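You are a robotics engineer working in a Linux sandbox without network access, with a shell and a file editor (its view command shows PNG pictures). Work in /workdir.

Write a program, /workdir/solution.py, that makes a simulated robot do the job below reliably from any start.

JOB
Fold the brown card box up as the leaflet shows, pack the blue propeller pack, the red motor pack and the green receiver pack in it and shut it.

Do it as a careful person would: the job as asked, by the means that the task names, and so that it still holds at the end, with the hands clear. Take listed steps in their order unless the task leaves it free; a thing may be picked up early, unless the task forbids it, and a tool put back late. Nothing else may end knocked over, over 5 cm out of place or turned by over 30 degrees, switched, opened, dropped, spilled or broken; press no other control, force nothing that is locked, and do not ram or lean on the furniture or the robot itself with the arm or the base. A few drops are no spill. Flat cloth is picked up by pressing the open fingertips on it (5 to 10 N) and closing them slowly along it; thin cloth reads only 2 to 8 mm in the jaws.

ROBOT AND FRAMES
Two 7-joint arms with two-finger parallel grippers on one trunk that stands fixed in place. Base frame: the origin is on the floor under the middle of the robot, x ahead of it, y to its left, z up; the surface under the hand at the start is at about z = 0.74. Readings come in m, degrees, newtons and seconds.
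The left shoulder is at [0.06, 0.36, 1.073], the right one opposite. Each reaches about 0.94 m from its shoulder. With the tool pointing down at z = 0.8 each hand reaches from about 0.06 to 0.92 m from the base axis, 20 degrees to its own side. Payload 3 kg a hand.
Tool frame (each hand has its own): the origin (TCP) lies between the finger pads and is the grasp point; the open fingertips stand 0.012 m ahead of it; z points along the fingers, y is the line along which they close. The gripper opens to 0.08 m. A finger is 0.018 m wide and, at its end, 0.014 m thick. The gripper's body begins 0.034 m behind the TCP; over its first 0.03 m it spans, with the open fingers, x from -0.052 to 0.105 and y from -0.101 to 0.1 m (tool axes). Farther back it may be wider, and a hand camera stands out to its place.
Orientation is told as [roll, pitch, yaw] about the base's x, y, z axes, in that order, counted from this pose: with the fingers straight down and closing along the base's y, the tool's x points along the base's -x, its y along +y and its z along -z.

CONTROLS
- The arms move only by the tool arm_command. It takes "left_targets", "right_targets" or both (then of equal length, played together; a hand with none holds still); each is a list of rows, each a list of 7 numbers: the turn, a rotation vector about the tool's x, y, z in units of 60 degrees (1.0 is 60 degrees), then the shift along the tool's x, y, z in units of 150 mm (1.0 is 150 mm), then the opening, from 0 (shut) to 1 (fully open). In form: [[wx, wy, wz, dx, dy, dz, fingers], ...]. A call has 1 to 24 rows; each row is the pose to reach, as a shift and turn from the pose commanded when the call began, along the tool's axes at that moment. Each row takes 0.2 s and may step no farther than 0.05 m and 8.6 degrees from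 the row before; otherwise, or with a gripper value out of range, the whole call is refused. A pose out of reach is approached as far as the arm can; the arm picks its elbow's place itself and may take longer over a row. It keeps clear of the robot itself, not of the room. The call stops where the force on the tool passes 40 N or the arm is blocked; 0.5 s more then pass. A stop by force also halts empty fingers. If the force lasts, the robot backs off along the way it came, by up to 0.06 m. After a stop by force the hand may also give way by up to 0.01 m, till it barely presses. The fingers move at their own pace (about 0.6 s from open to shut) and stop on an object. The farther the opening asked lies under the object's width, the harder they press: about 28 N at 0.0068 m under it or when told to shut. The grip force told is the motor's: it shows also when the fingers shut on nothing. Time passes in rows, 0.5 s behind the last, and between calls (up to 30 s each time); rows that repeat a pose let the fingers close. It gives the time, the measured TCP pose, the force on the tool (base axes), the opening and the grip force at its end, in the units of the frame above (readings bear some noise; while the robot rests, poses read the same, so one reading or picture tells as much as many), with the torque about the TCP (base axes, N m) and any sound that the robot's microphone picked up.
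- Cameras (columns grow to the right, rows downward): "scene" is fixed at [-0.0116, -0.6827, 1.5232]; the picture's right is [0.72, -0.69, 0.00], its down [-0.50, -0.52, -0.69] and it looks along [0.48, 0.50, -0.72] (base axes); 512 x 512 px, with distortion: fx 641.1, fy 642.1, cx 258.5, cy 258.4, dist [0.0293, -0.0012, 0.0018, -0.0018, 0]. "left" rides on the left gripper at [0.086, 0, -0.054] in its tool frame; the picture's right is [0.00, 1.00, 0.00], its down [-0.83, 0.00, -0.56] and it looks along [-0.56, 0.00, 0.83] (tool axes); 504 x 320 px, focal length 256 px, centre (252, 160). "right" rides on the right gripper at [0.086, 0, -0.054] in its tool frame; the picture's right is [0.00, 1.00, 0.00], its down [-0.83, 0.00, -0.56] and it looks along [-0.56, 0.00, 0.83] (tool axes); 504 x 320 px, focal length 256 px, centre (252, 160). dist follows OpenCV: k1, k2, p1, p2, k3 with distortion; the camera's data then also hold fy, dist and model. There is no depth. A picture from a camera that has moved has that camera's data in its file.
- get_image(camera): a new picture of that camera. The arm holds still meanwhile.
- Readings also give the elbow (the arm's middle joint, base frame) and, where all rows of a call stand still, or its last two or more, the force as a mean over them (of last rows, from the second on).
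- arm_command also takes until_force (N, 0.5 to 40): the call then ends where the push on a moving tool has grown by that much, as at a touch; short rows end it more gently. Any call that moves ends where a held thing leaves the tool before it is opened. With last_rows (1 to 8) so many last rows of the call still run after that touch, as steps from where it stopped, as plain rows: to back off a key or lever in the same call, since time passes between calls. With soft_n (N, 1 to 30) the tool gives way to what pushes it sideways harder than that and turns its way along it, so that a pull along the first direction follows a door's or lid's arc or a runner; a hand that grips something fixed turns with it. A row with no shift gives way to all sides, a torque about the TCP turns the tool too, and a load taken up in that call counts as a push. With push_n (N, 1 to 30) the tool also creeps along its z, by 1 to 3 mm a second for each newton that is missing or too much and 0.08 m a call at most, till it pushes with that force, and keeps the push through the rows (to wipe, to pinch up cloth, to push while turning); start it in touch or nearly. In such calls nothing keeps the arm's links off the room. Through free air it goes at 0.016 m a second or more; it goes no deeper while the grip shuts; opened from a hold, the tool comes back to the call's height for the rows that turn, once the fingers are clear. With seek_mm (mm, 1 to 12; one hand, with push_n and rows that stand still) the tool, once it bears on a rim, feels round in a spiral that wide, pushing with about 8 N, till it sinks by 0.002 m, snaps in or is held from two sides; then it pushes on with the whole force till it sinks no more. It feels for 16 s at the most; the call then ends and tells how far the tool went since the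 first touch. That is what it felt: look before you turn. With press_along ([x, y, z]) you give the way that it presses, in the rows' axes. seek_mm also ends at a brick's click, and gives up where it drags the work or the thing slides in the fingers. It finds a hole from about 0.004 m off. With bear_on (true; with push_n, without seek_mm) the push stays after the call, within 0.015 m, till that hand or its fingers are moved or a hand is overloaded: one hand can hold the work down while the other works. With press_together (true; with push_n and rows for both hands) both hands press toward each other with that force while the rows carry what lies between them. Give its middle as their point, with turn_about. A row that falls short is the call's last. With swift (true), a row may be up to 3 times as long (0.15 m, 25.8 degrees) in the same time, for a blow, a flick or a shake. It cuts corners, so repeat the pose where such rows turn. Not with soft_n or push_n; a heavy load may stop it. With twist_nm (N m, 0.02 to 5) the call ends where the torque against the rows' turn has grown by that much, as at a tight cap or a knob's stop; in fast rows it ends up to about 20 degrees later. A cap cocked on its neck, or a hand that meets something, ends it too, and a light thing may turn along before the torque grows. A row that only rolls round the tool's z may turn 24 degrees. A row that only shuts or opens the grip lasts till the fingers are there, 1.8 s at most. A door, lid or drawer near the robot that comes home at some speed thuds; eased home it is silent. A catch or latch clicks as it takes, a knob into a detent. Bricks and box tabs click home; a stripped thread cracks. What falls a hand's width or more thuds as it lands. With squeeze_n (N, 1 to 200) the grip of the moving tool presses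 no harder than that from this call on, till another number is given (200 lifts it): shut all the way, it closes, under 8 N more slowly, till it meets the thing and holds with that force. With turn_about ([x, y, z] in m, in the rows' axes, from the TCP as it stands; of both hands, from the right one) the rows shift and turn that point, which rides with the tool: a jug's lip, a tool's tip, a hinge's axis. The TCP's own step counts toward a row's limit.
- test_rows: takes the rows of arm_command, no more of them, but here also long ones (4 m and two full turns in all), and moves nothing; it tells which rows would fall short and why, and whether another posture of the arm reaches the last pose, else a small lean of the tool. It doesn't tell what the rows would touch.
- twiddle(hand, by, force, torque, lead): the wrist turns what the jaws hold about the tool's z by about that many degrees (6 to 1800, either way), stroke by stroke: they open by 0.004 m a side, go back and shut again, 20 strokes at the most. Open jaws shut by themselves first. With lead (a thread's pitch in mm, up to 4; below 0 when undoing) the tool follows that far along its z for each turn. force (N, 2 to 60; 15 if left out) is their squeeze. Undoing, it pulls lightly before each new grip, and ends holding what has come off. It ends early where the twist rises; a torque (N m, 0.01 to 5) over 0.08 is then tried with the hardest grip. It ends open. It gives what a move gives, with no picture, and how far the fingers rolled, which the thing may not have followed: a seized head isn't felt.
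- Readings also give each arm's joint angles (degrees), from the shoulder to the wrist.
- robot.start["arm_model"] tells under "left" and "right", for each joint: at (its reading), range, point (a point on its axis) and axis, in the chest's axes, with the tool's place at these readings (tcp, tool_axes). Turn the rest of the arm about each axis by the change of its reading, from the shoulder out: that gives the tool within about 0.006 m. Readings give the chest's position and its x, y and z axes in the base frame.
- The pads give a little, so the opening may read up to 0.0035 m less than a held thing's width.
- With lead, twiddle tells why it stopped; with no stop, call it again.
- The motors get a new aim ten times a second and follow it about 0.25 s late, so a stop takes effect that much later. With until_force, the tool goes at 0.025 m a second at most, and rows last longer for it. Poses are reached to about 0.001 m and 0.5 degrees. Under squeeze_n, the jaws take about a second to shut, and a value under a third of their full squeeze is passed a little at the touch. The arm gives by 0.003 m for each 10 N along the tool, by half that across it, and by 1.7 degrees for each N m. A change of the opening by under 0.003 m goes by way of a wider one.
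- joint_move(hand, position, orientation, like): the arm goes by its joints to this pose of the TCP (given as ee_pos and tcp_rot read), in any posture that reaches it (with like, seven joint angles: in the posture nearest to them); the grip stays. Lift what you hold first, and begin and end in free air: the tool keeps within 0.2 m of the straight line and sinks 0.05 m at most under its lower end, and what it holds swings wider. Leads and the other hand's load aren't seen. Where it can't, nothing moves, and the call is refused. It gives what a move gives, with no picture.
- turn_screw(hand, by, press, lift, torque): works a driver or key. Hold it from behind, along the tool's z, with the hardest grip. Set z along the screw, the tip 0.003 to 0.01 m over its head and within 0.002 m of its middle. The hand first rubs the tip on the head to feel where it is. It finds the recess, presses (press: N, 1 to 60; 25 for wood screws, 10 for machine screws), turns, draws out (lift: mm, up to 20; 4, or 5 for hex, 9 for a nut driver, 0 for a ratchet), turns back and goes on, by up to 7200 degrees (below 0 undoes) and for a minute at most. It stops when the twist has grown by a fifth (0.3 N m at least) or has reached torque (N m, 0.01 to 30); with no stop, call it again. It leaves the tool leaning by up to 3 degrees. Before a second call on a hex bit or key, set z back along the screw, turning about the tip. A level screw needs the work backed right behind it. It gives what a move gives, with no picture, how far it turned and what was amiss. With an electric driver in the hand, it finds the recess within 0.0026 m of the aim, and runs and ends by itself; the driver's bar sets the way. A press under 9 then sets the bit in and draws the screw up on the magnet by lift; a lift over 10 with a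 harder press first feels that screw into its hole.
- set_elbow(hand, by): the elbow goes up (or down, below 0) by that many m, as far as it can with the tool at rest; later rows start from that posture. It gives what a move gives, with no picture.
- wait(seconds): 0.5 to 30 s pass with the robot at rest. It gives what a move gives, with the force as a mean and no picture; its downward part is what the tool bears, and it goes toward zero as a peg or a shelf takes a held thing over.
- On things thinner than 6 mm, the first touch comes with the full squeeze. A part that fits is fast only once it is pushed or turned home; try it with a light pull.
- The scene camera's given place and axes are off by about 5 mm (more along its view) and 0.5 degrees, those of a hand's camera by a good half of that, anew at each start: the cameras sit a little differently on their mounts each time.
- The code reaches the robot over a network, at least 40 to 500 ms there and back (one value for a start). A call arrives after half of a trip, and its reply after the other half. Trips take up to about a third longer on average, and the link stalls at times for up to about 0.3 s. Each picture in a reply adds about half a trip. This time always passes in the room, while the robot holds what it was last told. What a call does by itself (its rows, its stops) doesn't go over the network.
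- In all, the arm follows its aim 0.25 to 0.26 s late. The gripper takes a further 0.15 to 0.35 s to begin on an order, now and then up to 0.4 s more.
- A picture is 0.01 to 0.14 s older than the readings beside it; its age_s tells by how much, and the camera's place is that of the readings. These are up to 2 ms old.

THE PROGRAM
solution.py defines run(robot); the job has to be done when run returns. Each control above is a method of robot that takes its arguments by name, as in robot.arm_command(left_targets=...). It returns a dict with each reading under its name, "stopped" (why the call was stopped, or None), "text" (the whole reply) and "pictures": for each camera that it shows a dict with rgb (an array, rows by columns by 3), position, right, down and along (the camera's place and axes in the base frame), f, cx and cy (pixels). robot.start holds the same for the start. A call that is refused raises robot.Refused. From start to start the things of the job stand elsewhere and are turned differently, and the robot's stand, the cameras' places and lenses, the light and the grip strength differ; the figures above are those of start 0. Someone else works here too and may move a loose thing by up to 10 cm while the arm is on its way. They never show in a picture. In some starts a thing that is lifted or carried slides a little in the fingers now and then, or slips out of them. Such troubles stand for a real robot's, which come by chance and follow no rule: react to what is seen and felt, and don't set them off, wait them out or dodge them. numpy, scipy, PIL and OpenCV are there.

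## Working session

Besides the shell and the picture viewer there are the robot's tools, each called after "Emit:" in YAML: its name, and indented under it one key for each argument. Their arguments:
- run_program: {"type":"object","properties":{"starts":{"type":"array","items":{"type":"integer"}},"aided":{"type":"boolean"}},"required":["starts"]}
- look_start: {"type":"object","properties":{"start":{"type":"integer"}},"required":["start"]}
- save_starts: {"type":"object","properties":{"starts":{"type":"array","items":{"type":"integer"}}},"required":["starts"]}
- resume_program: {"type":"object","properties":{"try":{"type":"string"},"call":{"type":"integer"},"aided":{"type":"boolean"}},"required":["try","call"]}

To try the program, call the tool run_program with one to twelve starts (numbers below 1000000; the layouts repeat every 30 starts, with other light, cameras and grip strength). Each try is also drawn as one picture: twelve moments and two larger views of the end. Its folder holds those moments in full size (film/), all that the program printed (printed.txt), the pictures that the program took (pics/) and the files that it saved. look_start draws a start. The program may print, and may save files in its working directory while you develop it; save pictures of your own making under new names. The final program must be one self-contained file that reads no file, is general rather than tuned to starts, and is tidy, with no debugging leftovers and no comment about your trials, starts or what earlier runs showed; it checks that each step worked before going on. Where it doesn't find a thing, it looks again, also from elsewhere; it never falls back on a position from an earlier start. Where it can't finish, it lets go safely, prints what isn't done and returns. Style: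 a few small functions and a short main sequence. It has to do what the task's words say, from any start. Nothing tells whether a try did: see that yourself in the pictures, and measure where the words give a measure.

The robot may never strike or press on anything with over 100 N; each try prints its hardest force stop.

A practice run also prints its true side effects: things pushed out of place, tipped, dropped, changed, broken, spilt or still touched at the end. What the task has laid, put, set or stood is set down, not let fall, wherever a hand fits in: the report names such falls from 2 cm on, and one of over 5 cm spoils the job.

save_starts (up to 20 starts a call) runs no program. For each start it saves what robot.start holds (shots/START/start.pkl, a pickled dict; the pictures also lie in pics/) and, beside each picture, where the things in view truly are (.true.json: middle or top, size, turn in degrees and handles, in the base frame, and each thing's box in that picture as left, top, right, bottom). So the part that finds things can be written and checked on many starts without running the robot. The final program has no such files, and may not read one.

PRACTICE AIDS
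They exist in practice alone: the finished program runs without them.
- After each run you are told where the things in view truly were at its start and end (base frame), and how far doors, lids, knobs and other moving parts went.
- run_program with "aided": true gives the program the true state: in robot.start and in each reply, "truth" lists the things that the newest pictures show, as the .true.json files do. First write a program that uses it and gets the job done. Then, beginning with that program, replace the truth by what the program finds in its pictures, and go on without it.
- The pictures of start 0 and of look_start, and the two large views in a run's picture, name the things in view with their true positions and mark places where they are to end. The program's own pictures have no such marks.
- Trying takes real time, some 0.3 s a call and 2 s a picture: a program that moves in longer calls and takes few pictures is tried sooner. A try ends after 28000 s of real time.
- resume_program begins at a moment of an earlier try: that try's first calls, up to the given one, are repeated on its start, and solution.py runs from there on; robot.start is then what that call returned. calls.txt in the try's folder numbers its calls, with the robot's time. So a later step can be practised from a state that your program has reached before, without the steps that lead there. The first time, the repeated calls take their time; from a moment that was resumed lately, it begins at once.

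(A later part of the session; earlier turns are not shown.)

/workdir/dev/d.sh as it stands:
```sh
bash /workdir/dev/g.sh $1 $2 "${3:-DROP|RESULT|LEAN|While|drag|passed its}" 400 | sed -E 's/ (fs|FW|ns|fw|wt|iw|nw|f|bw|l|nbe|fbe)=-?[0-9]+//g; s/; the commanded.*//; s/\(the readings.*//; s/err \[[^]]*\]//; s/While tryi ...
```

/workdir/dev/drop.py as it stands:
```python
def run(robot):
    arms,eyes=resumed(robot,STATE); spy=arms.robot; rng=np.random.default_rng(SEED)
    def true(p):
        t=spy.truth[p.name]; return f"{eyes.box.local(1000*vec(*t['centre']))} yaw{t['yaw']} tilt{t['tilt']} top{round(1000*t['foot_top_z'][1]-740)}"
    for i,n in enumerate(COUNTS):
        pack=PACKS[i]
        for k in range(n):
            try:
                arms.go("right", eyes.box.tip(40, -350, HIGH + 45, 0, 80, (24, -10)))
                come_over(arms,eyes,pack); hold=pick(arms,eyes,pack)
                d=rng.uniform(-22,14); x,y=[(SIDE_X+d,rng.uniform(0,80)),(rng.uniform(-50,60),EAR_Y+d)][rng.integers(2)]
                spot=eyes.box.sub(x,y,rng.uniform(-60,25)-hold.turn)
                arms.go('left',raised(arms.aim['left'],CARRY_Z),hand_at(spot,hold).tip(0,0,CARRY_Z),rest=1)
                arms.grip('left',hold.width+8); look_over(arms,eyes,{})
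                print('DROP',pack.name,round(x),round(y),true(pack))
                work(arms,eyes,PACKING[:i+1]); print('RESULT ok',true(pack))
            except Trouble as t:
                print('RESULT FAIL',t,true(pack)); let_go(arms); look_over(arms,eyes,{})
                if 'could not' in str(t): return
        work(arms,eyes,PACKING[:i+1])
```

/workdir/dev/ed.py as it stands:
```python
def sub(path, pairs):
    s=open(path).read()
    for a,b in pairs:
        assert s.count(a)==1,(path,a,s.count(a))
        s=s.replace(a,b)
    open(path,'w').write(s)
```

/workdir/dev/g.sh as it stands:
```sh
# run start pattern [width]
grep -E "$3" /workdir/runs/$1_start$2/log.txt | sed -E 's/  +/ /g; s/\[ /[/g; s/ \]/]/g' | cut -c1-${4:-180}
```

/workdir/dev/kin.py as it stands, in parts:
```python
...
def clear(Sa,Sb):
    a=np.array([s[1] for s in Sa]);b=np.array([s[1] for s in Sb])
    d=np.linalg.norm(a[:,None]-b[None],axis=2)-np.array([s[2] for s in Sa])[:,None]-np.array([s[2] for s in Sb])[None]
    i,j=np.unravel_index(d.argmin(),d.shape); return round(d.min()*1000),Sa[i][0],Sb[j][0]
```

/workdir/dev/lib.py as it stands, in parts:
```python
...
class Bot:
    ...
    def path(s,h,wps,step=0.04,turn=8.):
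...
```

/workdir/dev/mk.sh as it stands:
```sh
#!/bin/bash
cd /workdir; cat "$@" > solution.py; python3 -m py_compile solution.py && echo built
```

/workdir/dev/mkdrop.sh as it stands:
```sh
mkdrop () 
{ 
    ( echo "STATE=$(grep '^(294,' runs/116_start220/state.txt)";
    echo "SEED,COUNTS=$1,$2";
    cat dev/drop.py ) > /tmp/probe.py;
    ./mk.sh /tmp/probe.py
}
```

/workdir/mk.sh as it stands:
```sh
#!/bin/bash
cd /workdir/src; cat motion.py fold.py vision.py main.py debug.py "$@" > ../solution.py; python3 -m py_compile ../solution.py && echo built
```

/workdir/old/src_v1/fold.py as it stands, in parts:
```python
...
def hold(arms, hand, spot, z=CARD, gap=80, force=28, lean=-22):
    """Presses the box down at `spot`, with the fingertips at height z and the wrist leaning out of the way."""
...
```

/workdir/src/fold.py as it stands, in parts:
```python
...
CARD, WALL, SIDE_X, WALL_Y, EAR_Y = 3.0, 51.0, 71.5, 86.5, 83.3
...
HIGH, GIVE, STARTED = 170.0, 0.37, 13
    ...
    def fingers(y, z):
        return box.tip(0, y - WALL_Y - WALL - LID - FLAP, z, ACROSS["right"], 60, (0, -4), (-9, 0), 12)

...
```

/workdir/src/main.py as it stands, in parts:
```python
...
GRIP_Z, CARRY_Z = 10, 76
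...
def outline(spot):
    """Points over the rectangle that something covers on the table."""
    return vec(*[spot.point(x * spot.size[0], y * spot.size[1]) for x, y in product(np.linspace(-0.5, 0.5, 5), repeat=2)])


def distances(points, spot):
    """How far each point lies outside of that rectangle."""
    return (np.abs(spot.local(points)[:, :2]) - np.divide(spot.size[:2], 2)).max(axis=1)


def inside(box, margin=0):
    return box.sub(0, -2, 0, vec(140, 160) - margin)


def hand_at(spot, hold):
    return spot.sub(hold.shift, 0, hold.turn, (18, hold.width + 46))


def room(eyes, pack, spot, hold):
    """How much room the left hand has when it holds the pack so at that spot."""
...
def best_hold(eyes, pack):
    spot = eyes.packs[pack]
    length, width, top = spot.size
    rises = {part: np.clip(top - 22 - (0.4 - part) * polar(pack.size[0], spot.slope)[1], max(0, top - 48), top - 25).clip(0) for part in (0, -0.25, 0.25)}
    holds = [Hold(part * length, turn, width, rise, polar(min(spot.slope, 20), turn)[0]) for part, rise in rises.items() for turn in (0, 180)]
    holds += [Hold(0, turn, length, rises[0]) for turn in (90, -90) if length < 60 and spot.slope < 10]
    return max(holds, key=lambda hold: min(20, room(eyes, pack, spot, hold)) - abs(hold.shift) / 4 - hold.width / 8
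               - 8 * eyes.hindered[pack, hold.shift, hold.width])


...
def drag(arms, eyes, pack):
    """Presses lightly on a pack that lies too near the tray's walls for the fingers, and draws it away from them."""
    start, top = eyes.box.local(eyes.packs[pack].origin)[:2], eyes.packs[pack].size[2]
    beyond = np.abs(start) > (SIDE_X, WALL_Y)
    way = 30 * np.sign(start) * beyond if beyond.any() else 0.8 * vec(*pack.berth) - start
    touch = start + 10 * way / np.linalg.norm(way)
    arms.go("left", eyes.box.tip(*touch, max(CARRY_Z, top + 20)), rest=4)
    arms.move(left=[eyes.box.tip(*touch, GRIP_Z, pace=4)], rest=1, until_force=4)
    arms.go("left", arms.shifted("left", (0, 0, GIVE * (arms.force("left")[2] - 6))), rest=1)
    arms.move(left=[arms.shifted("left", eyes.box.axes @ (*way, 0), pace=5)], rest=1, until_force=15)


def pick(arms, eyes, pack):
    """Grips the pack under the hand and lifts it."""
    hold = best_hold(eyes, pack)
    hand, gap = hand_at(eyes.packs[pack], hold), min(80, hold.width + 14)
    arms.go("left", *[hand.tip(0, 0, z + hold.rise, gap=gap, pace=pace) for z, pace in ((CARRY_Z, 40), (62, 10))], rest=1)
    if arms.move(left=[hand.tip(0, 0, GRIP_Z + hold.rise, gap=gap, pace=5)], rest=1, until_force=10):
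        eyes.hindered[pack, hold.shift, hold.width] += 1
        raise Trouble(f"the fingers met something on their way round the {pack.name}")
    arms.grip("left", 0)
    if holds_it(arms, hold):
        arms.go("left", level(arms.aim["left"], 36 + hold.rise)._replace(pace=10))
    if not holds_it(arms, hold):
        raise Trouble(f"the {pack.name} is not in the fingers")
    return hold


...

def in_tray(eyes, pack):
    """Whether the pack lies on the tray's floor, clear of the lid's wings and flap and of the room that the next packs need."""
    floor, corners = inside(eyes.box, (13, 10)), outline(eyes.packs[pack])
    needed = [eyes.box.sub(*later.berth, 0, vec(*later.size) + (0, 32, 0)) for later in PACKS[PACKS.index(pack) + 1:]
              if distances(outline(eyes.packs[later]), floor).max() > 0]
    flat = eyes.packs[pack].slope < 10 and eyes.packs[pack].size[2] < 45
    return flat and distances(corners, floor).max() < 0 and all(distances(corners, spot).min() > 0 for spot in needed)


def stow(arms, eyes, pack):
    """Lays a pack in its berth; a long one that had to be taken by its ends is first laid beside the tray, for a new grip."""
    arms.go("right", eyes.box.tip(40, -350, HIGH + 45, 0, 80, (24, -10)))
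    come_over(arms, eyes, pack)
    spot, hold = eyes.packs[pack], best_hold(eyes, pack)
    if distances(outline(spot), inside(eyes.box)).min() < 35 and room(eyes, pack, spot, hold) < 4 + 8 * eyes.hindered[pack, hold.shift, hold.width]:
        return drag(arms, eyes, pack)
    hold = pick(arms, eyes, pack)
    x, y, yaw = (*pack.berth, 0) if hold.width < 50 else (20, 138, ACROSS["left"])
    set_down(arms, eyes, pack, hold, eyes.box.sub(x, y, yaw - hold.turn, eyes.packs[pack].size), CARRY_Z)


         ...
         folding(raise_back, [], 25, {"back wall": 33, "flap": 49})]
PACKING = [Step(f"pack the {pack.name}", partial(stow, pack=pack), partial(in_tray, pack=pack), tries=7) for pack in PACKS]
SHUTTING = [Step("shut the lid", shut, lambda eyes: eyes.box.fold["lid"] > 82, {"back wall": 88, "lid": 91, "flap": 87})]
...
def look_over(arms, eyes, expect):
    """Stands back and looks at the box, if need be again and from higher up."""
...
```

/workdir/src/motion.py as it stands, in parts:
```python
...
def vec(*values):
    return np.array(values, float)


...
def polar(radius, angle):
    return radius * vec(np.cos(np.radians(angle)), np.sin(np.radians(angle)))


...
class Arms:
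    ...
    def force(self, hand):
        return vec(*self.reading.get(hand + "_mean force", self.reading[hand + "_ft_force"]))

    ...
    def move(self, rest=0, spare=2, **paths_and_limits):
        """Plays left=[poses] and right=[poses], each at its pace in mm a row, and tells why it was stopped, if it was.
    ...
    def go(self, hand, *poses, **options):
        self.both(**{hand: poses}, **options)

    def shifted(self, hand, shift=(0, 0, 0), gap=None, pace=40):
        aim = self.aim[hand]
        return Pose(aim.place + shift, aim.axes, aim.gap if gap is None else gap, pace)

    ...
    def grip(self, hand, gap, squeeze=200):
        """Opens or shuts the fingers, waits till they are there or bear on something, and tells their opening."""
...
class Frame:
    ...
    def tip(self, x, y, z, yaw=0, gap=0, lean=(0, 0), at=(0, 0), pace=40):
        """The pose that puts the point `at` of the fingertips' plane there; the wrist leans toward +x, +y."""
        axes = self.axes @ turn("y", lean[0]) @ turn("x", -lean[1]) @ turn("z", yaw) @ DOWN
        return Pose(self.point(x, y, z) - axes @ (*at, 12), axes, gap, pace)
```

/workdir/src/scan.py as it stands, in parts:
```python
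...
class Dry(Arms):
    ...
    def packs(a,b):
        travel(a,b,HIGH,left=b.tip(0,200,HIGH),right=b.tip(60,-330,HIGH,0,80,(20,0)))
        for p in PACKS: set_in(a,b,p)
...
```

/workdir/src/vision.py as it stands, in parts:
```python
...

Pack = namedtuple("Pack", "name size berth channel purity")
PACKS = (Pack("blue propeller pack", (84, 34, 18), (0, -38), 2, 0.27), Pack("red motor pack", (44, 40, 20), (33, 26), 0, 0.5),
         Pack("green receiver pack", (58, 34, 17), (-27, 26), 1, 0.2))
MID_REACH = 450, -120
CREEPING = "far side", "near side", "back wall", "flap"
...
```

```bash
cd /workdir; cat dev/ed.py; cat > /tmp/e.py <<'EOF'
import sys; sys.path.insert(0,'/workdir/dev')
from ed import sub
sub('src/main.py','''    arms.go("left", arms.shifted("left", (0, 0, GIVE * (arms.force("left")[2] - 6))), rest=1)
    arms.move(left=[arms.shifted("left", eyes.box.axes @ (*way, 0), pace=5)], rest=1, until_force=15)
''','''    arms.go("left", arms.shifted("left", (0, 0, GIVE * (arms.force("left")[2] - 2))), rest=1)
    arms.move(left=[arms.shifted("left", eyes.box.axes @ (*way, 0), pace=4)], rest=1, push_n=1.5)
''')
sub('src/main.py','''    rises = {part: np.clip(top - 22 - (0.4 - part) * polar(pack.size[0], spot.slope)[1], max(0, top - 48), top - 25).clip(0) for part in (0, -0.25, 0.25)}
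''','''    highest = top - (20 if top > WALL else 25)
    rises = {part: np.clip(top - 20 - (0.4 - part) * polar(pack.size[0], spot.slope)[1], top - 48, highest).clip(0) for part in (0, -0.25, 0.25)}
''')
sub('src/main.py','''    spot, hold = eyes.packs[pack], best_hold(eyes, pack)
    if distances(outline(spot), inside(eyes.box)).min() < 35 and room(eyes, pack, spot, hold) < 4 + 8 * eyes.hindered[pack, hold.shift, hold.width]:
''','''    spot, hindered = eyes.packs[pack], sum(count for (each, *_), count in eyes.hindered.items() if each == pack)
    if distances(outline(spot), inside(eyes.box)).min() < 35 and room(eyes, pack, spot, best_hold(eyes, pack)) < 8 + 4 * hindered:
''')
EOF
python3 /tmp/e.py; sed -i 's/print(.DROP.,pack.name,round(x),round(y),true(pack))/print("DROP",pack.name,round(x),round(y),true(pack))/' dev/drop.py
python3 - <<'EOF'
p='/workdir/dev/drop.py'; s=open(p).read()
s=s.replace("arms.grip('left',hold.width+8); look_over(arms,eyes,{})","arms.grip('left',hold.width+8); eyes.packs[pack]=eyes.box.sub(20,200,0,pack.size); eyes.hindered.clear(); look_over(arms,eyes,{})")
open(p,'w').write(s)
EOF
. dev/mkdrop.sh; mkdrop 11 "(5,4,4)"
```

```text
def sub(path, pairs):
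    s=open(path).read()
    for a,b in pairs:
        assert s.count(a)==1,(path,a,s.count(a))
        s=s.replace(a,b)
    open(path,'w').write(s)
builtTraceback (most recent call last):
  File "/tmp/e.py", line 3, in <module>
    sub('src/main.py','''    arms.go("left", arms.shifted("left", (0, 0, GIVE * (arms.force("left")[2] - 6))), rest=1)
    ~~~^^^^^^^^^^^^^^^^^^^^^^^^^^^^^^^^^^^^^^^^^^^^^^^^^^^^^^^^^^^^^^^^^^^^^^^^^^^^^^^^^^^^^^^^^^^^^^^^^^^^^^^^^^^^^^^
        arms.move(left=[arms.shifted("left", eyes.box.axes @ (*way, 0), pace=5)], rest=1, until_force=15)
        ^^^^^^^^^^^^^^^^^^^^^^^^^^^^^^^^^^^^^^^^^^^^^^^^^^^^^^^^^^^^^^^^^^^^^^^^^^^^^^^^^^^^^^^^^^^^^^^^^
    ''','''    arms.go("left", arms.shifted("left", (0, 0, GIVE * (arms.force("left")[2] - 2))), rest=1)
    ^^^^^^^^^^^^^^^^^^^^^^^^^^^^^^^^^^^^^^^^^^^^^^^^^^^^^^^^^^^^^^^^^^^^^^^^^^^^^^^^^^^^^^^^^^^^^^^^^^^^
        arms.move(left=[arms.shifted("left", eyes.box.axes @ (*way, 0), pace=4)], rest=1, push_n=1.5)
        ^^^^^^^^^^^^^^^^^^^^^^^^^^^^^^^^^^^^^^^^^^^^^^^^^^^^^^^^^^^^^^^^^^^^^^^^^^^^^^^^^^^^^^^^^^^^^
    ''')
    ^^^^
TypeError: sub() takes 2 positional arguments but 3 were given
```

```bash
cd /workdir; sed -i 's/^from ed import sub/from ed import sub as _s\ndef sub(p,a,b): _s(p,[(a,b)])/' /tmp/e.py; python3 /tmp/e.py; . dev/mkdrop.sh; mkdrop 11 "(5,4,4)"
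```

```text
built
```

Emit:
resume_program:
  try: "116_start220"
  call: 294
  aided: true

```text
start 220: the program ran to its end; ended at 962 s after 211 calls; force stops 1, the hardest at 40 N; side effects: blue propeller pack was let fall 3 cm into its place; picture: runs/121_start220/film.png
truly, at the start (base frame, m): brown card box middle [0.391, -0.208, 0.741], turned -174.0 degrees; blue propeller pack middle [0.362, 0.103, 0.749], turned 23.0 degrees; brown card box inside top [0.392, -0.209, 0.743], turned -174.0 degrees; red motor pack middle [0.542, 0.076, 0.75], turned -159.0 degrees; green receiver pack middle [0.574, 0.143, 0.748], turned 0.0 degrees; box leaflet middle [0.635, -0.201, 0.873], turned -90.0 degrees; brown card box left side middle [0.488, -0.197, 0.741], turned to -0.0 degrees (shut 90.0, open 0.0); brown card box left back ear middle [0.5, -0.308, 0.741], turned to 0.0 degrees (shut 90.0, open 0.0); brown card box back wall middle [0.404, -0.319, 0.741], turned to -0.0 degrees (shut 90.0, open 0.0); brown card box left front ear middle [0.475, -0.085, 0.741], turned to -0.0 degrees (shut 90.0, open 0.0); brown card box front wall middle [0.379, -0.096, 0.741], turned to -0.0 degrees (shut 90.0, open 0.0); brown card box right side middle [0.295, -0.218, 0.741], turned to -0.0 degrees (shut 90.0, open 0.0); brown card box right back ear middle [0.307, -0.329, 0.741], turned to 0.0 degrees (shut 90.0, open 0.0); brown card box left lid wing middle [0.502, -0.419, 0.741], turned to 0.0 degrees (shut 90.0, open 0.0); brown card box wall top middle [0.376, -0.067, 0.741], turned to -0.0 degrees (shut 90.0, open 0.0); brown card box lid middle [0.415, -0.426, 0.741], turned to 0.0 degrees (shut 90.0, open 0.0)
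truly, at the end (base frame, m): brown card box middle [0.354, 0.02, 0.741], turned 179.0 degrees; blue propeller pack middle [0.47, 0.034, 0.782], turned -173.0 degrees; brown card box inside top [0.354, 0.018, 0.743], turned 179.0 degrees; red motor pack middle [0.542, 0.076, 0.75], turned -159.0 degrees; green receiver pack middle [0.574, 0.143, 0.748], turned 0.0 degrees; brown card box lid flap middle [0.35, -0.258, 0.867], turned to 48.7 degrees (shut 90.0, open 0.0); brown card box left lid wing middle [0.419, -0.177, 0.826], turned to 89.2 degrees (shut 90.0, open 0.0); brown card box lid middle [0.351, -0.182, 0.807], turned to -1.1 degrees (shut 90.0, open 0.0); brown card box right lid wing middle [0.284, -0.175, 0.826], turned to 89.5 degrees (shut 90.0, open 0.0); brown card box wall top middle [0.355, 0.103, 0.793], turned to 86.0 degrees (shut 90.0, open 0.0); brown card box left front ear middle [0.398, 0.102, 0.768], turned to 89.6 degrees (shut 90.0, open 0.0); brown card box front wall middle [0.355, 0.106, 0.767], turned to 89.4 degrees (shut 90.0, open 0.0); brown card box inner wall middle [0.355, 0.099, 0.768], turned to 93.2 degrees (shut 90.0, open 0.0); brown card box left back ear middle [0.396, -0.064, 0.767], turned to 89.7 degrees (shut 90.0, open 0.0); brown card box back wall middle [0.353, -0.089, 0.754], turned to 30.2 degrees (shut 90.0, open 0.0); brown card box left side middle [0.426, 0.019, 0.767], turned to 89.0 degrees (shut 90.0, open 0.0)
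truly, parts that move: brown card box left side turns from 90 (shut) to 0 (open) degrees: -0 at the start, -0 to 89 on the way, 89 at the end; brown card box left back ear turns from 90 (shut) to 0 (open) degrees: 0 at the start, 0 to 89.7 on the way, 89.7 at the end; brown card box back wall turns from 90 (shut) to 0 (open) degrees: -0 at the start, -0 to 31.8 on the way, 30.2 at the end; brown card box left front ear turns from 90 (shut) to 0 (open) degrees: -0 at the start, -0 to 89.6 on the way, 89.6 at the end; brown card box front wall turns from 90 (shut) to 0 (open) degrees: -0 at the start, -0 to 89.5 on the way, 89.4 at the end; brown card box right side turns from 90 (shut) to 0 (open) degrees: -0 at the start, -0 to 89 on the way, 89 at the end; brown card box right back ear turns from 90 (shut) to 0 (open) degrees: 0 at the start, 0 to 88.6 on the way, 88.5 at the end; brown card box left lid wing turns from 90 (shut) to 0 (open) degrees: 0 at the start, 0 to 89.2 on the way, 89.2 at the end
```

```bash
cd /workdir; bash dev/d.sh 121 220 "DROP|RESULT|LEAN|While|drag|passed its|SEE.* blue|pick"
```

```text
SEE[3] blue True [355.4 17.4 -0.7]  FW106/90 B[135 123] R[186 61] G[217 128]
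[4] pick:989 L[133.9 123. 62.5] g48.0/0 F[-1 0 0] b[-1 0 0]-0 
[5] pick:990 L[134.2 121.8 11.2] g48.0/0 F[0 0 0] b[-1 0 0]-0 
[7] pick:995 L[134.6 121.3 37.1] g32.7/27 F[0 0 0] b[-1 0 0]-0 
DROP blue propeller pack 16 66 [-15.1 39.3 20.] yaw-11.0 tilt90 top37
SEE[15] blue True [355.6 17.5 -0.8]  FW106/90 B[-13 39]T R[186 60] G[217 128]
[16] pick:989 L[-14.6 38.4 71.5] g31.7/0 F[-1 -1 0] b[-2 -1 -1]-0 
[17] pick:990 L[-12.6 40. 18.9] g31.7/0 F[0 -1 1] b[-2 2 -1]-0 
[19] pick:995 L[-12.6 40. 45.3] g17.1/26 F[-1 -1 -1] b[-2 2 -1]-0 
SEE[25] blue True [355.6 17.5 -0.8]  FW106/90 B[1 -39]T R[186 60] G[217 128]
RESULT ok [-2. -41.9 20.] yaw-1.0 tilt90 top37
SEE[31] blue True [355.8 20.8 -1.]  FW106/90 B[1 -42]T R[185 58] G[216 126]
[32] pick:989 L[1.2 -41.8 70.9] g32.1/0 F[1 0 -1] b[-2 -1 0]0 
[33] pick:990 L[-0.1 -41.9 19.5] g32.1/0 F[0 0 0] b[-2 -1 0]0 
[35] pick:995 L[0.7 -42.1 45.6] g17.7/27 F[0 -1 0] b[-2 -1 0]0 
DROP blue propeller pack 83 6 [116.1 15.3 42.] yaw9.0 tilt90 top84
SEE[43] blue False [355.7 20.8 -1.]  FW106/89 B[20 200]![-92.6 186.4] R[185 58] G[216 126]
SEE[45] blue False [355.7 20.8 -1.]  FW106/89 B[20 200]![-92.6 186.4] R[185 58] G[217 126]
SEE[47] blue False [355.7 20.8 -1.]  FW106/89 B[20 200]![-92.6 186.4] R[185 58] G[217 126]
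SEE[49] blue True [355.7 20.8 -1.]  FW106/89 B[140 6]![23.6 -9.5] R[185 58] G[216 125]
SEE[51] blue False [355.7 20.8 -1.]  FW106/89 B[140 6]![23.6 -9.5] R[185 58] G[216 125]
SEE[53] blue False [355.7 20.8 -1.]  FW106/89 B[140 6]![23.6 -9.5] R[186 58] G[217 126]
SEE[55] blue False [355.7 20.8 -1.]  FW106/89 B[140 6]![23.6 -9.5] R[186 58] G[217 125]
SEE[57] blue True [355.7 20.8 -1.]  FW106/89 B[140 7]![23.8 -9.] R[186 58] G[216 126]
[58] pick:989 L[138.9 7.4 63.] g48.2/0 F[-1 0 0] b[-2 -1 0]0 
[59] pick:990 L[139.9 6.4 37.2] g48.2/0 F[1 0 4] b[-2 -1 0]0 stop 
[60] pick:990 lF[1 0 3] b[-2 -1 0]0 
W: the fingers met something on their way round the blue propeller pack
SEE[68] blue False [355.5 20.3 -0.9]  FW106/89 B[140 7]![24.8 -9.] R[186 59] G[216 125]
SEE[70] blue False [355.5 20.3 -0.9]  FW106/89 B[140 7]![24.8 -9.] R[186 58] G[218 126]
SEE[72] blue False [355.5 20.3 -0.9]  FW106/89 B[140 7]![24.8 -9.] R[186 58] G[217 126]
SEE[74] blue True [355.5 20.3 -0.9]  FW106/89 B[140 7]![24.1 -9.1] R[186 58] G[217 126]
[75] pick:989 L[116.2 11.4 62.6] g48.2/0 F[0 1 1] b[-1 0 0]-0 
[76] pick:990 L[119.4 11.4 37.6] g48.2/0 F[0 0 2] b[-1 0 0]-0 stop 
[77] pick:990 lF[0 0 3] b[-1 0 0]-0 
W: the fingers met something on their way round the blue propeller pack
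SEE[85] blue False [355.4 20.8 -1.]  FW106/89 B[140 7]![24.1 -9.1] R[185 58] G[216 125]
SEE[87] blue False [355.4 20.8 -1.]  FW106/89 B[140 7]![24.1 -9.1] R[186 58] G[218 125]
SEE[89] blue False [355.4 20.8 -1.]  FW106/89 B[140 7]![24.1 -9.1] R[186 58] G[217 125]
SEE[91] blue True [355.4 20.8 -1.]  FW106/89 B[139 7]![23.7 -9.] R[186 58] G[218 125]
[92] pick:989 L[137.9 5.4 60.5] g48.0/0 F[0 -1 -1] b[-1 -1 0]-0 
[93] pick:990 L[139.7 4.6 37.5] g48.0/0 F[0 0 3] b[-1 -1 0]-0 stop 
[94] pick:990 lF[1 0 3] b[-1 -1 0]-0 
W: the fingers met something on their way round the blue propeller pack
SEE[102] blue False [355.3 20.8 -0.9]  FW106/89 B[139 6]![23.7 -9.] R[185 58] G[217 125]
SEE[104] blue False [355.3 20.8 -0.9]  FW106/89 B[139 6]![23.7 -9.] R[186 58] G[218 125]
SEE[106] blue False [355.3 20.8 -0.9]  FW106/89 B[139 6]![23.7 -9.] R[186 58] G[217 125]
SEE[108] blue False [355.3 20.8 -0.9]  FW106/89 B[139 6]![23.7 -9.] R[186 58] G[217 125]
SEE[110] blue False [355.3 20.8 -0.9]  FW106/89 B[139 6]![23.7 -9.] R[186 58] G[217 125]
LEAN True [128. 10.2] -81 [18. 34. 65.] 90 true [115.5 15.1 42.] -150.0 90 [0.74, 0.824]
[111] pick:989 L[128.9 13. 83.6] g48.4/1 F[-2 0 10] b[-1 -1 0]-0 
[112] pick:990 L[129.3 13.2 83.6] g47.8/0 F[0 0 4] b[-1 -1 0]-0 stop 
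[113] pick:990 lF[0 1 4] b[-1 -1 0]-0 
W: the fingers met something on their way round the blue propeller pack
SEE[121] blue False [355.4 20.7 -0.9]  FW106/89 B[128 10]![12.4 -5.1]T R[185 58] G[217 125]
SEE[123] blue False [355.4 20.7 -0.9]  FW106/89 B[128 10]![12.4 -5.1]T R[186 58] G[217 125]
SEE[125] blue False [355.4 20.7 -0.9]  FW106/89 B[128 10]![12.4 -5.1]T R[186 58] G[217 125]
SEE[127] blue True [355.4 20.7 -0.9]  FW106/89 B[139 6]![23.8 -9.2] R[186 58] G[217 125]
[128] drag:979 L[151. 6. 76.3] g0.0/20 F[0 0 0] b[-1 -1 -1]-0 
[129] drag:980 L[150.1 6.1 36.4] g0.0/21 F[1 0 0] b[-1 -1 -1]-0 stop 
[130] drag:980 b[-1 -1 -1]-0 
[131] drag:981 L[150.2 6. 36.4] g0.0/20 F[0 1 0] b[-1 -1 -1]-0 
[132] drag:982 L[180. 6.4 30.8] g0.0/20 F[0 0 0] b[-1 -1 -1]-0 
SEE[138] blue False [355.4 20.5 -1.]  FW106/89 B[139 7]![23.8 -9.2] R[185 58] G[216 125]
SEE[140] blue False [355.4 20.5 -1.]  FW106/89 B[139 7]![23.8 -9.2] R[186 58] G[217 126]
SEE[142] blue False [355.4 20.5 -1.]  FW106/89 B[139 7]![23.8 -9.2] R[186 58] G[217 125]
SEE[144] blue False [355.4 20.5 -1.]  FW106/89 B[139 7]![23.8 -9.2] R[186 58] G[217 125]
SEE[146] blue False [355.4 20.5 -1.]  FW106/89 B[139 7]![23.8 -9.2] R[186 58] G[217 125]
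LEAN True [115.9 15.6] 108 [28. 34. 86.6] 86 true [115.4 15.4 42.] -16.0 90 [0.74, 0.824]
SEE[148] blue False [355.4 20.5 -1.]  FW106/89 B[116 16]T R[185 59] G[217 125]
SEE[150] blue False [355.4 20.5 -1.]  FW106/89 B[116 16]T R[186 58] G[217 125]
SEE[152] blue False [355.4 20.5 -1.]  FW106/89 B[116 16]T R[186 58] G[217 125]
SEE[154] blue False [355.4 20.5 -1.]  FW106/89 B[116 16]T R[186 58] G[218 126]
SEE[156] blue False [355.4 20.5 -1.]  FW106/89 B[116 16]T R[186 58] G[217 125]
LEAN True [123.2 12.] 105 [23.4 34. 73.6] 88 true [115.4 15.4 42.] -16.0 90 [0.74, 0.824]
[157] drag:979 L[134. 10.8 92.7] g0.1/20 F[0 0 0] b[-1 -1 0]-0 
[158] drag:980 L[134.3 11.2 84.1] g0.1/20 F[1 0 1] b[-1 -1 0]-0 stop 
[159] drag:980 b[-1 -1 0]-0 
[160] drag:981 L[133.5 11.6 84.1] g0.1/20 F[0 0 1] b[-1 -1 0]-0 
[161] drag:982 L[163.8 12.1 81.9] g0.1/19 F[1 0 0] b[-1 -1 0]-0 
SEE[167] blue False [355.4 20.1 -1.]  B[123 12]![7.7 -3.5]T R[185 59] G[216 126]
SEE[169] blue False [355.4 20.1 -1.]  FW106/89 B[123 12]![7.7 -3.5]T R[186 58] G[217 126]
SEE[171] blue False [355.4 20.1 -1.]  FW106/89 B[123 12]![7.7 -3.5]T R[186 58] G[217 125]
SEE[173] blue True [355.4 20.1 -1.]  FW106/89 B[139 7]![23.6 -8.7] R[186 58] G[217 126]
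SEE[175] blue False [355.4 20.1 -1.]  FW106/89 B[139 7]![23.6 -8.7] R[185 59] G[216 125]
SEE[177] blue False [355.4 20.1 -1.]  FW106/89 B[139 7]![23.6 -8.7] R[186 59] G[217 126]
SEE[179] blue False [355.4 20.1 -1.]  FW106/89 B[139 7]![23.6 -8.7] R[186 58] G[217 126]
SEE[181] blue False [355.4 20.1 -1.]  FW106/89 B[139 7]![23.6 -8.7] R[185 58] G[216 125]
SEE[183] blue False [355.4 20.1 -1.]  FW106/89 B[139 7]![23.6 -8.7] R[186 59] G[217 125]
LEAN True [124.1 12.1] 98 [18. 34. 70.] 90 true [115.3 15.8 42.] 10.0 90 [0.74, 0.824]
SEE[185] blue False [355.4 20.1 -1.]  FW106/89 B[124 12]![8.7 -3.9]T R[186 59] G[217 125]
SEE[187] blue True [355.4 20.1 -1.]  FW106/89 B[142 4]![26.3 -11.9] R[186 58] G[217 126]
SEE[189] blue False [355.4 20.1 -1.]  FW106/89 B[142 4]![26.3 -11.9] R[185 59] G[216 125]
SEE[191] blue False [355.4 20.1 -1.]  FW106/89 B[142 4]![26.3 -11.9] R[186 59] G[217 126]
SEE[193] blue False [355.4 20.1 -1.]  FW106/89 B[142 4]![26.3 -11.9] R[186 58] G[218 126]
SEE[195] blue True [355.4 20.1 -1.]  FW106/89 B[139 7]![23.6 -8.9] R[186 59] G[217 126]
[196] drag:979 L[143.8 7.1 82.2] g0.3/0 F[4 -3 13] b[-1 0 0]-0 stop passed its limit at 40 N 
[197] drag:979 b[-1 0 0]-0 
[198] drag:979 L[149. 7.4 75.8] g0.3/0 F[0 0 0] R[39.6 -350. 215.5] g79.9/0 F[0 0 0] b[-1 0 0]-0 
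[199] drag:980 L[150.1 7.6 35.9] g0.3/0 F[0 0 0] b[-1 0 0]-0 stop 
[200] drag:980 b[-1 0 0]-0 
[201] drag:981 L[149.3 8. 34.5] g0.3/0 F[0 -1 0] b[-1 0 0]-0 
[202] drag:982 L[179.7 8.2 30.] g0.3/0 F[0 0 1] b[-1 0 0]-0 
RESULT FAIL could not pack the blue propeller pack [114.3 15.2 42.] yaw-173.0 tilt90 top84
```

```bash
cd /workdir; . dev/mkdrop.sh; mkdrop 12 "(5,4,4)"
```

```text
built
```

Emit:
resume_program:
  try: "116_start220"
  call: 294
  aided: true

```text
start 220: the program ran to its end; ended at 1304 s after 381 calls; force stops 0; side effects: parcel props was dropped, not set down; blue propeller pack was let fall 5 cm into its place; picture: runs/122_start220/film.png
truly, at the start (base frame, m): brown card box middle [0.391, -0.208, 0.741], turned -174.0 degrees; blue propeller pack middle [0.362, 0.103, 0.749], turned 23.0 degrees; brown card box inside top [0.392, -0.209, 0.743], turned -174.0 degrees; red motor pack middle [0.542, 0.076, 0.75], turned -159.0 degrees; green receiver pack middle [0.574, 0.143, 0.748], turned 0.0 degrees; box leaflet middle [0.635, -0.201, 0.873], turned -90.0 degrees; brown card box left side middle [0.488, -0.197, 0.741], turned to -0.0 degrees (shut 90.0, open 0.0); brown card box left back ear middle [0.5, -0.308, 0.741], turned to 0.0 degrees (shut 90.0, open 0.0); brown card box back wall middle [0.404, -0.319, 0.741], turned to -0.0 degrees (shut 90.0, open 0.0); brown card box left front ear middle [0.475, -0.085, 0.741], turned to -0.0 degrees (shut 90.0, open 0.0); brown card box front wall middle [0.379, -0.096, 0.741], turned to -0.0 degrees (shut 90.0, open 0.0); brown card box right side middle [0.295, -0.218, 0.741], turned to -0.0 degrees (shut 90.0, open 0.0); brown card box right back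 ear middle [0.307, -0.329, 0.741], turned to 0.0 degrees (shut 90.0, open 0.0); brown card box left lid wing middle [0.502, -0.419, 0.741], turned to 0.0 degrees (shut 90.0, open 0.0); brown card box wall top middle [0.376, -0.067, 0.741], turned to -0.0 degrees (shut 90.0, open 0.0); brown card box lid middle [0.415, -0.426, 0.741], turned to 0.0 degrees (shut 90.0, open 0.0)
truly, at the end (base frame, m): brown card box middle [0.368, 0.022, 0.741], turned -180.0 degrees; blue propeller pack middle [0.381, 0.071, 0.76], turned -176.0 degrees; brown card box inside top [0.368, 0.021, 0.743], turned -180.0 degrees; red motor pack middle [0.542, 0.076, 0.75], turned -159.0 degrees; green receiver pack middle [0.574, 0.143, 0.748], turned 0.0 degrees; brown card box lid flap middle [0.37, -0.26, 0.858], turned to 48.6 degrees (shut 90.0, open 0.0); brown card box left lid wing middle [0.437, -0.176, 0.821], turned to 89.1 degrees (shut 90.0, open 0.0); brown card box lid middle [0.369, -0.182, 0.802], turned to -1.5 degrees (shut 90.0, open 0.0); brown card box right lid wing middle [0.302, -0.177, 0.821], turned to 89.4 degrees (shut 90.0, open 0.0); brown card box wall top middle [0.367, 0.106, 0.793], turned to 85.8 degrees (shut 90.0, open 0.0); brown card box front wall middle [0.367, 0.109, 0.767], turned to 89.4 degrees (shut 90.0, open 0.0); brown card box inner wall middle [0.367, 0.102, 0.768], turned to 93.3 degrees (shut 90.0, open 0.0); brown card box left front ear middle [0.41, 0.106, 0.768], turned to 89.6 degrees (shut 90.0, open 0.0); brown card box right front ear middle [0.324, 0.106, 0.768], turned to 89.6 degrees (shut 90.0, open 0.0); brown card box left back ear middle [0.412, -0.061, 0.768], turned to 89.6 degrees (shut 90.0, open 0.0); brown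 card box back wall middle [0.369, -0.087, 0.754], turned to 27.9 degrees (shut 90.0, open 0.0)
truly, parts that move: brown card box left side turns from 90 (shut) to 0 (open) degrees: -0 at the start, -0 to 89 on the way, 88.9 at the end; brown card box left back ear turns from 90 (shut) to 0 (open) degrees: 0 at the start, 0 to 89.7 on the way, 89.6 at the end; brown card box back wall turns from 90 (shut) to 0 (open) degrees: -0 at the start, -0 to 31.8 on the way, 27.9 at the end; brown card box left front ear turns from 90 (shut) to 0 (open) degrees: -0 at the start, -0 to 89.6 on the way, 89.6 at the end; brown card box front wall turns from 90 (shut) to 0 (open) degrees: -0 at the start, -0 to 89.5 on the way, 89.4 at the end; brown card box right side turns from 90 (shut) to 0 (open) degrees: -0 at the start, -0 to 89 on the way, 88.9 at the end; brown card box right back ear turns from 90 (shut) to 0 (open) degrees: 0 at the start, 0 to 88.6 on the way, 83.4 at the end; brown card box left lid wing turns from 90 (shut) to 0 (open) degrees: 0 at the start, 0 to 89.2 on the way, 89.1 at the end
```

```bash
cd /workdir; bash dev/d.sh 122 220 "DROP|RESULT|LEAN|While|drag:98[12]|passed its"
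```

```text
DROP blue propeller pack 59 76 [57.4 76.3 63.] yaw-30.0 tilt4 top75
LEAN True [60. 75.3] 150 [85.3 34. 74.2] 4 true [57.4 76.3 63.] -30.0 4 [0.792, 0.815]
LEAN True [60.8 75.3] 150 [85.3 34. 71.9] 4 true [57.4 76.3 63.] -30.0 4 [0.792, 0.815]
RESULT ok [-2.2 -37.8 12.] yaw-1.0 tilt0 top21
DROP blue propeller pack 58 54 [47.3 50.1 42.] yaw13.0 tilt51 top81
LEAN True [48.3 49.2] 12 [65.6 34. 80.3] 53 true [47.3 50.1 42.] 13.0 51 [0.743, 0.821]
LEAN True [46.5 49.8] 13 [64.2 34. 85.2] 55 true [47.3 50.1 42.] 13.0 51 [0.743, 0.821]
RESULT ok [-0.9 -39.4 12.] yaw0.0 tilt0 top21
DROP blue propeller pack 80 0 [109.7 28.1 17.] yaw-85.0 tilt90 top34
[112] drag:981 L[120.3 28.1 33.9] g0.0/21 F[-1 0 0] b[-2 -1 0]1 
[113] drag:982 L[150.1 28.2 32.1] g0.0/22 F[0 0 0] b[-2 -1 0]1 
[123] drag:981 L[120.2 27.2 34.3] g0.0/21 F[1 -1 1] b[-1 -2 0]1 
[124] drag:982 L[150.1 27.1 32.3] g0.0/21 F[0 1 0] b[-1 -2 0]1 
[134] drag:981 L[120.5 26.5 34.2] g0.1/21 F[0 0 2] b[-1 -1 -1]1 
[135] drag:982 L[149.9 25.7 31.5] g0.1/21 F[1 1 0] b[-1 -1 -1]1 
[145] drag:981 L[120.5 24.7 34.3] g0.2/21 F[-1 1 3] b[-1 -1 0]1 
[146] drag:982 L[150.5 24.1 31.9] g0.2/21 F[-1 0 0] b[-1 -1 0]1 
[157] drag:981 L[118.9 24.2 34.2] g0.0/21 F[1 1 0] b[-2 -1 0]1 
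[158] drag:982 L[149.2 25.2 32.1] g0.0/21 F[-1 0 -1] b[-2 -1 0]1 
RESULT ok [1.1 -37.2 20.] yaw1.0 tilt90 top37
DROP blue propeller pack 65 36 [23.6 36.7 45.] yaw-116.0 tilt90 top87
LEAN True [26.1 33.9] 92 [20.4 34. 80.3] 89 true [23.6 36.7 45.] -116.0 90 [0.743, 0.827]
LEAN True [26.4 33.4] 92 [20.5 34. 78.3] 89 true [23.6 36.7 45.] -116.0 90 [0.743, 0.827]
[235] drag:981 L[-17.3 -35.6 21.3] g0.1/21 F[0 0 3] b[-1 -1 -1]0 
[236] drag:982 L[8.2 -24. 21.4] g0.1/20 F[0 0 0] b[6 1 -1]0 
[248] drag:981 L[-14.2 -34.6 21.1] g0.0/21 F[0 -1 0] b[-1 -1 -1]0 
[249] drag:982 L[10.2 -24.9 21.1] g0.0/21 F[1 1 2] b[4 0 -1]0 
[261] drag:981 L[-14.4 -37.6 21.1] g0.0/22 F[1 0 0] b[-1 -1 0]1 
[262] drag:982 L[8.6 -28.2 21.2] g0.0/21 F[0 1 1] b[2 -1 0]-0 
[274] drag:981 L[-13.7 -37.2 21.2] g0.0/22 F[0 0 0] b[-1 -1 0]-0 
[275] drag:982 L[8.8 -28. 21.3] g0.0/21 F[0 -1 3] b[7 2 0]-0 
RESULT ok [-20.3 -36.8 12.] yaw-179.0 tilt180 top21
DROP blue propeller pack 24 71 [24.9 49.9 20.] yaw-175.0 tilt90 top37
[299] drag:981 L[26. 39.9 37.1] g0.0/20 F[0 0 0] b[-1 -1 0]-0 
[300] drag:982 L[-1.7 -39.9 26.8] g0.0/21 F[0 0 0] b[-1 -1 0]-0 
[312] drag:981 L[23.3 40.3 37.2] g0.0/21 F[0 1 3] b[-1 -1 -1]-0 
[313] drag:982 L[-3.7 -39.2 26.6] g0.0/21 F[0 0 0] b[-1 -1 -1]-0 
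[325] drag:981 L[22.1 39. 37.1] g0.0/19 F[0 0 3] b[-1 -1 0]-0 
[326] drag:982 L[-3.3 -39.9 28.2] g0.0/20 F[0 0 1] b[-1 -1 0]-0 
[338] drag:981 L[19.6 37.5 37.] g0.0/21 F[0 -1 2] b[-1 0 0]-0 
[339] drag:982 L[-3.4 -40.7 27.5] g0.0/21 F[0 1 0] b[-1 0 0]-0 
[349] drag:981 L[18. 38.2 37.3] g0.4/21 F[0 0 1] b[-1 -2 0]-0 
[350] drag:982 L[-2.5 -40.1 27.9] g0.4/21 F[-1 1 0] b[-1 -2 0]-0 
[360] drag:981 L[15.6 39. 37.1] g0.0/19 F[1 0 1] b[-1 -1 0]-0 
[361] drag:982 L[-2.8 -39.4 27.2] g0.0/19 F[0 0 0] b[-1 -1 0]-0 
[372] drag:981 L[15. 37.8 37.1] g0.2/18 F[1 0 1] b[-1 -1 0]-0 
[373] drag:982 L[-2.4 -39.1 27.7] g0.2/18 F[-1 0 0] b[-1 -1 0]-0 
RESULT FAIL could not pack the blue propeller pack [12.8 47.4 20.] yaw-176.0 tilt90 top37
```

```bash
cd /workdir; grep -n "berth" src/*.py dev/mock.py; cat > /tmp/e.py <<'EOF'
import sys; sys.path.insert(0,'/workdir/dev')
from ed import sub
sub('src/vision.py',[('''Pack = namedtuple("Pack", "name size berth channel purity")
PACKS = (Pack("blue propeller pack", (84, 34, 18), (0, -38), 2, 0.27), Pack("red motor pack", (44, 40, 20), (33, 26), 0, 0.5),
         Pack("green receiver pack", (58, 34, 17), (-27, 26), 1, 0.2))
''','''Pack = namedtuple("Pack", "name size channel purity berths")
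PACKS = (Pack("blue propeller pack", (84, 34, 18), 2, 0.27, ((0, -38),)),
         Pack("red motor pack", (44, 40, 20), 0, 0.5, ((33, 26), (33, -44))),
         Pack("green receiver pack", (58, 34, 17), 1, 0.2, ((-27, 26), (27, 26), (-27, -46), (27, -46))))
''')])
sub('src/main.py',[('''    way = 30 * np.sign(start) * beyond if beyond.any() else 0.8 * vec(*pack.berth) - start
    touch = start + 10 * way / np.linalg.norm(way)
    arms.go("left", eyes.box.tip(*touch, max(CARRY_Z, top + 20)), rest=4)
    arms.move(left=[eyes.box.tip(*touch, GRIP_Z, pace=4)], rest=1, until_force=4)
    arms.go("left", arms.shifted("left", (0, 0, GIVE * (arms.force("left")[2] - 2))), rest=1)
    arms.move(left=[arms.shifted("left", eyes.box.axes @ (*way, 0), pace=4)], rest=1, push_n=1.5)
''','''    way = 30 * np.sign(start) * beyond if beyond.any() else (0, -15) - start
    arms.go("left", eyes.box.tip(*start, max(CARRY_Z, top + 20)), rest=4)
    arms.move(left=[eyes.box.tip(*start, GRIP_Z, pace=4)], rest=1, until_force=4)
    arms.go("left", arms.shifted("left", (0, 0, GIVE * (arms.force("left")[2] - 5))), rest=1)
    arms.move(left=[arms.shifted("left", eyes.box.axes @ (*way, 0), pace=4)], rest=1, push_n=4)
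'''),
('''def in_tray(eyes, pack):
    """Whether the pack lies on the tray's floor, clear of the lid's wings and flap and of the room that the next packs need."""
    floor, corners = inside(eyes.box, (13, 10)), outline(eyes.packs[pack])
    needed = [eyes.box.sub(*later.berth, 0, vec(*later.size) + (0, 32, 0)) for later in PACKS[PACKS.index(pack) + 1:]
              if distances(outline(eyes.packs[later]), floor).max() > 0]
    flat = eyes.packs[pack].slope < 10 and eyes.packs[pack].size[2] < 45
    return flat and distances(corners, floor).max() < 0 and all(distances(corners, spot).min() > 0 for spot in needed)
''','''def free_berths(eyes, pack):
    """The pack's berths at which the other packs leave room for it and the fingers."""
    others = np.vstack([outline(spot) for other, spot in eyes.packs.items() if other != pack])
    return [berth for berth in pack.berths if distances(others, eyes.box.sub(*berth, 0, vec(*pack.size) + (0, 32, 0))).min() > 0]


def on_floor(eyes, pack):
    """Whether the pack lies on the tray's floor, clear of the lid's wings and flap."""
    spot = eyes.packs[pack]
    return spot.slope < 10 and spot.size[2] < 45 and distances(outline(spot), inside(eyes.box, (13, 10))).max() < 0


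def stowed(eyes, pack):
    return on_floor(eyes, pack) and all(on_floor(eyes, later) or free_berths(eyes, later) for later in PACKS[PACKS.index(pack) + 1:])
'''),
('''(*pack.berth, 0) if hold.width''','''(*(free_berths(eyes, pack) or pack.berths)[0], 0) if hold.width'''),
('partial(in_tray, pack=pack)','partial(stowed, pack=pack)'),
('< 8 + 4 * hindered','< 3 + 6 * hindered'),
('''    hand, gap = hand_at(eyes.packs[pack], hold), min(80, hold.width + 14)
''','''    hand, gap = hand_at(eyes.packs[pack], hold), hold.width + np.clip(room(eyes, pack, eyes.packs[pack], hold), 8, 14)
'''),
('Lays a pack in its berth;','Lays a pack in a berth;')])
EOF
python3 /tmp/e.py; grep -n "in_tray\|berth" dev/*.py | head;  . dev/mkdrop.sh; mkdrop 12 "(5,4,4)"
```

```text
src/main.py:86:    way = 30 * np.sign(start) * beyond if beyond.any() else 0.8 * vec(*pack.berth) - start
src/main.py:128:    needed = [eyes.box.sub(*later.berth, 0, vec(*later.size) + (0, 32, 0)) for later in PACKS[PACKS.index(pack) + 1:]
src/main.py:135:    """Lays a pack in its berth; a long one that had to be taken by its ends is first laid beside the tray, for a new grip."""
src/main.py:142:    x, y, yaw = (*pack.berth, 0) if hold.width < 50 else (20, 138, ACROSS["left"])
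src/vision.py:74:Pack = namedtuple("Pack", "name size berth channel purity")
dev/v5.py:3:Pack = namedtuple("Pack", "name size berth channel purity")
dev/v6.py:4:Pack = namedtuple("Pack", "name size berth channel purity")
built
```

```bash
cd /workdir; sed -i 's/(33, -44)/(33, -28)/; s/(-27, -46), (27, -46)/(-27, -30), (27, -30)/' src/vision.py; sed -i 's/(0, 32, 0)/(0, 36, 0)/' src/main.py; . dev/mkdrop.sh; mkdrop 13 "(4,4,4)"
```

```text
built
```

Emit:
resume_program:
  try: "116_start220"
  call: 294
  aided: true

```text
start 220: the program ran to its end; ended at 1435 s after 501 calls; force stops 0; side effects: red motor pack was let fall 5 cm into its place; picture: runs/123_start220/film.png
truly, at the start (base frame, m): brown card box middle [0.391, -0.208, 0.741], turned -174.0 degrees; blue propeller pack middle [0.362, 0.103, 0.749], turned 23.0 degrees; brown card box inside top [0.392, -0.209, 0.743], turned -174.0 degrees; red motor pack middle [0.542, 0.076, 0.75], turned -159.0 degrees; green receiver pack middle [0.574, 0.143, 0.748], turned 0.0 degrees; box leaflet middle [0.635, -0.201, 0.873], turned -90.0 degrees; brown card box left side middle [0.488, -0.197, 0.741], turned to -0.0 degrees (shut 90.0, open 0.0); brown card box left back ear middle [0.5, -0.308, 0.741], turned to 0.0 degrees (shut 90.0, open 0.0); brown card box back wall middle [0.404, -0.319, 0.741], turned to -0.0 degrees (shut 90.0, open 0.0); brown card box left front ear middle [0.475, -0.085, 0.741], turned to -0.0 degrees (shut 90.0, open 0.0); brown card box front wall middle [0.379, -0.096, 0.741], turned to -0.0 degrees (shut 90.0, open 0.0); brown card box right side middle [0.295, -0.218, 0.741], turned to -0.0 degrees (shut 90.0, open 0.0); brown card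 box right back ear middle [0.307, -0.329, 0.741], turned to 0.0 degrees (shut 90.0, open 0.0); brown card box left lid wing middle [0.502, -0.419, 0.741], turned to 0.0 degrees (shut 90.0, open 0.0); brown card box wall top middle [0.376, -0.067, 0.741], turned to -0.0 degrees (shut 90.0, open 0.0); brown card box lid middle [0.415, -0.426, 0.741], turned to 0.0 degrees (shut 90.0, open 0.0)
truly, at the end (base frame, m): brown card box middle [0.343, 0.021, 0.741], turned -174.0 degrees; blue propeller pack middle [0.348, -0.015, 0.752], turned -175.0 degrees; brown card box inside top [0.343, 0.02, 0.743], turned -174.0 degrees; red motor pack middle [0.422, 0.103, 0.76], turned -87.0 degrees; green receiver pack middle [0.574, 0.143, 0.748], turned 0.0 degrees; brown card box lid flap middle [0.371, -0.26, 0.858], turned to 48.6 degrees (shut 90.0, open 0.0); brown card box left lid wing middle [0.43, -0.17, 0.821], turned to 89.1 degrees (shut 90.0, open 0.0); brown card box lid middle [0.363, -0.182, 0.802], turned to -1.4 degrees (shut 90.0, open 0.0); brown card box right lid wing middle [0.296, -0.183, 0.821], turned to 89.5 degrees (shut 90.0, open 0.0); brown card box wall top middle [0.334, 0.104, 0.793], turned to 85.5 degrees (shut 90.0, open 0.0); brown card box left front ear middle [0.377, 0.109, 0.768], turned to 89.6 degrees (shut 90.0, open 0.0); brown card box inner wall middle [0.335, 0.101, 0.768], turned to 93.7 degrees (shut 90.0, open 0.0); brown card box front wall middle [0.334, 0.108, 0.767], turned to 89.4 degrees (shut 90.0, open 0.0); brown card box right front ear middle [0.292, 0.1, 0.768], turned to 89.6 degrees (shut 90.0, open 0.0); brown card box left side middle [0.414, 0.029, 0.767], turned to 88.9 degrees (shut 90.0, open 0.0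); brown card box left back ear middle [0.395, -0.06, 0.768], turned to 84.5 degrees (shut 90.0, open 0.0)
truly, parts that move: brown card box left side turns from 90 (shut) to 0 (open) degrees: -0 at the start, -0 to 89 on the way, 88.9 at the end; brown card box left back ear turns from 90 (shut) to 0 (open) degrees: 0 at the start, 0 to 89.7 on the way, 84.5 at the end; brown card box back wall turns from 90 (shut) to 0 (open) degrees: -0 at the start, -0 to 31.8 on the way, 27.8 at the end; brown card box left front ear turns from 90 (shut) to 0 (open) degrees: -0 at the start, -0 to 89.6 on the way, 89.6 at the end; brown card box front wall turns from 90 (shut) to 0 (open) degrees: -0 at the start, -0 to 89.5 on the way, 89.4 at the end; brown card box right side turns from 90 (shut) to 0 (open) degrees: -0 at the start, -0 to 89 on the way, 88.9 at the end; brown card box right back ear turns from 90 (shut) to 0 (open) degrees: 0 at the start, 0 to 88.6 on the way, 88.1 at the end; brown card box left lid wing turns from 90 (shut) to 0 (open) degrees: 0 at the start, 0 to 89.2 on the way, 89.1 at the end
```

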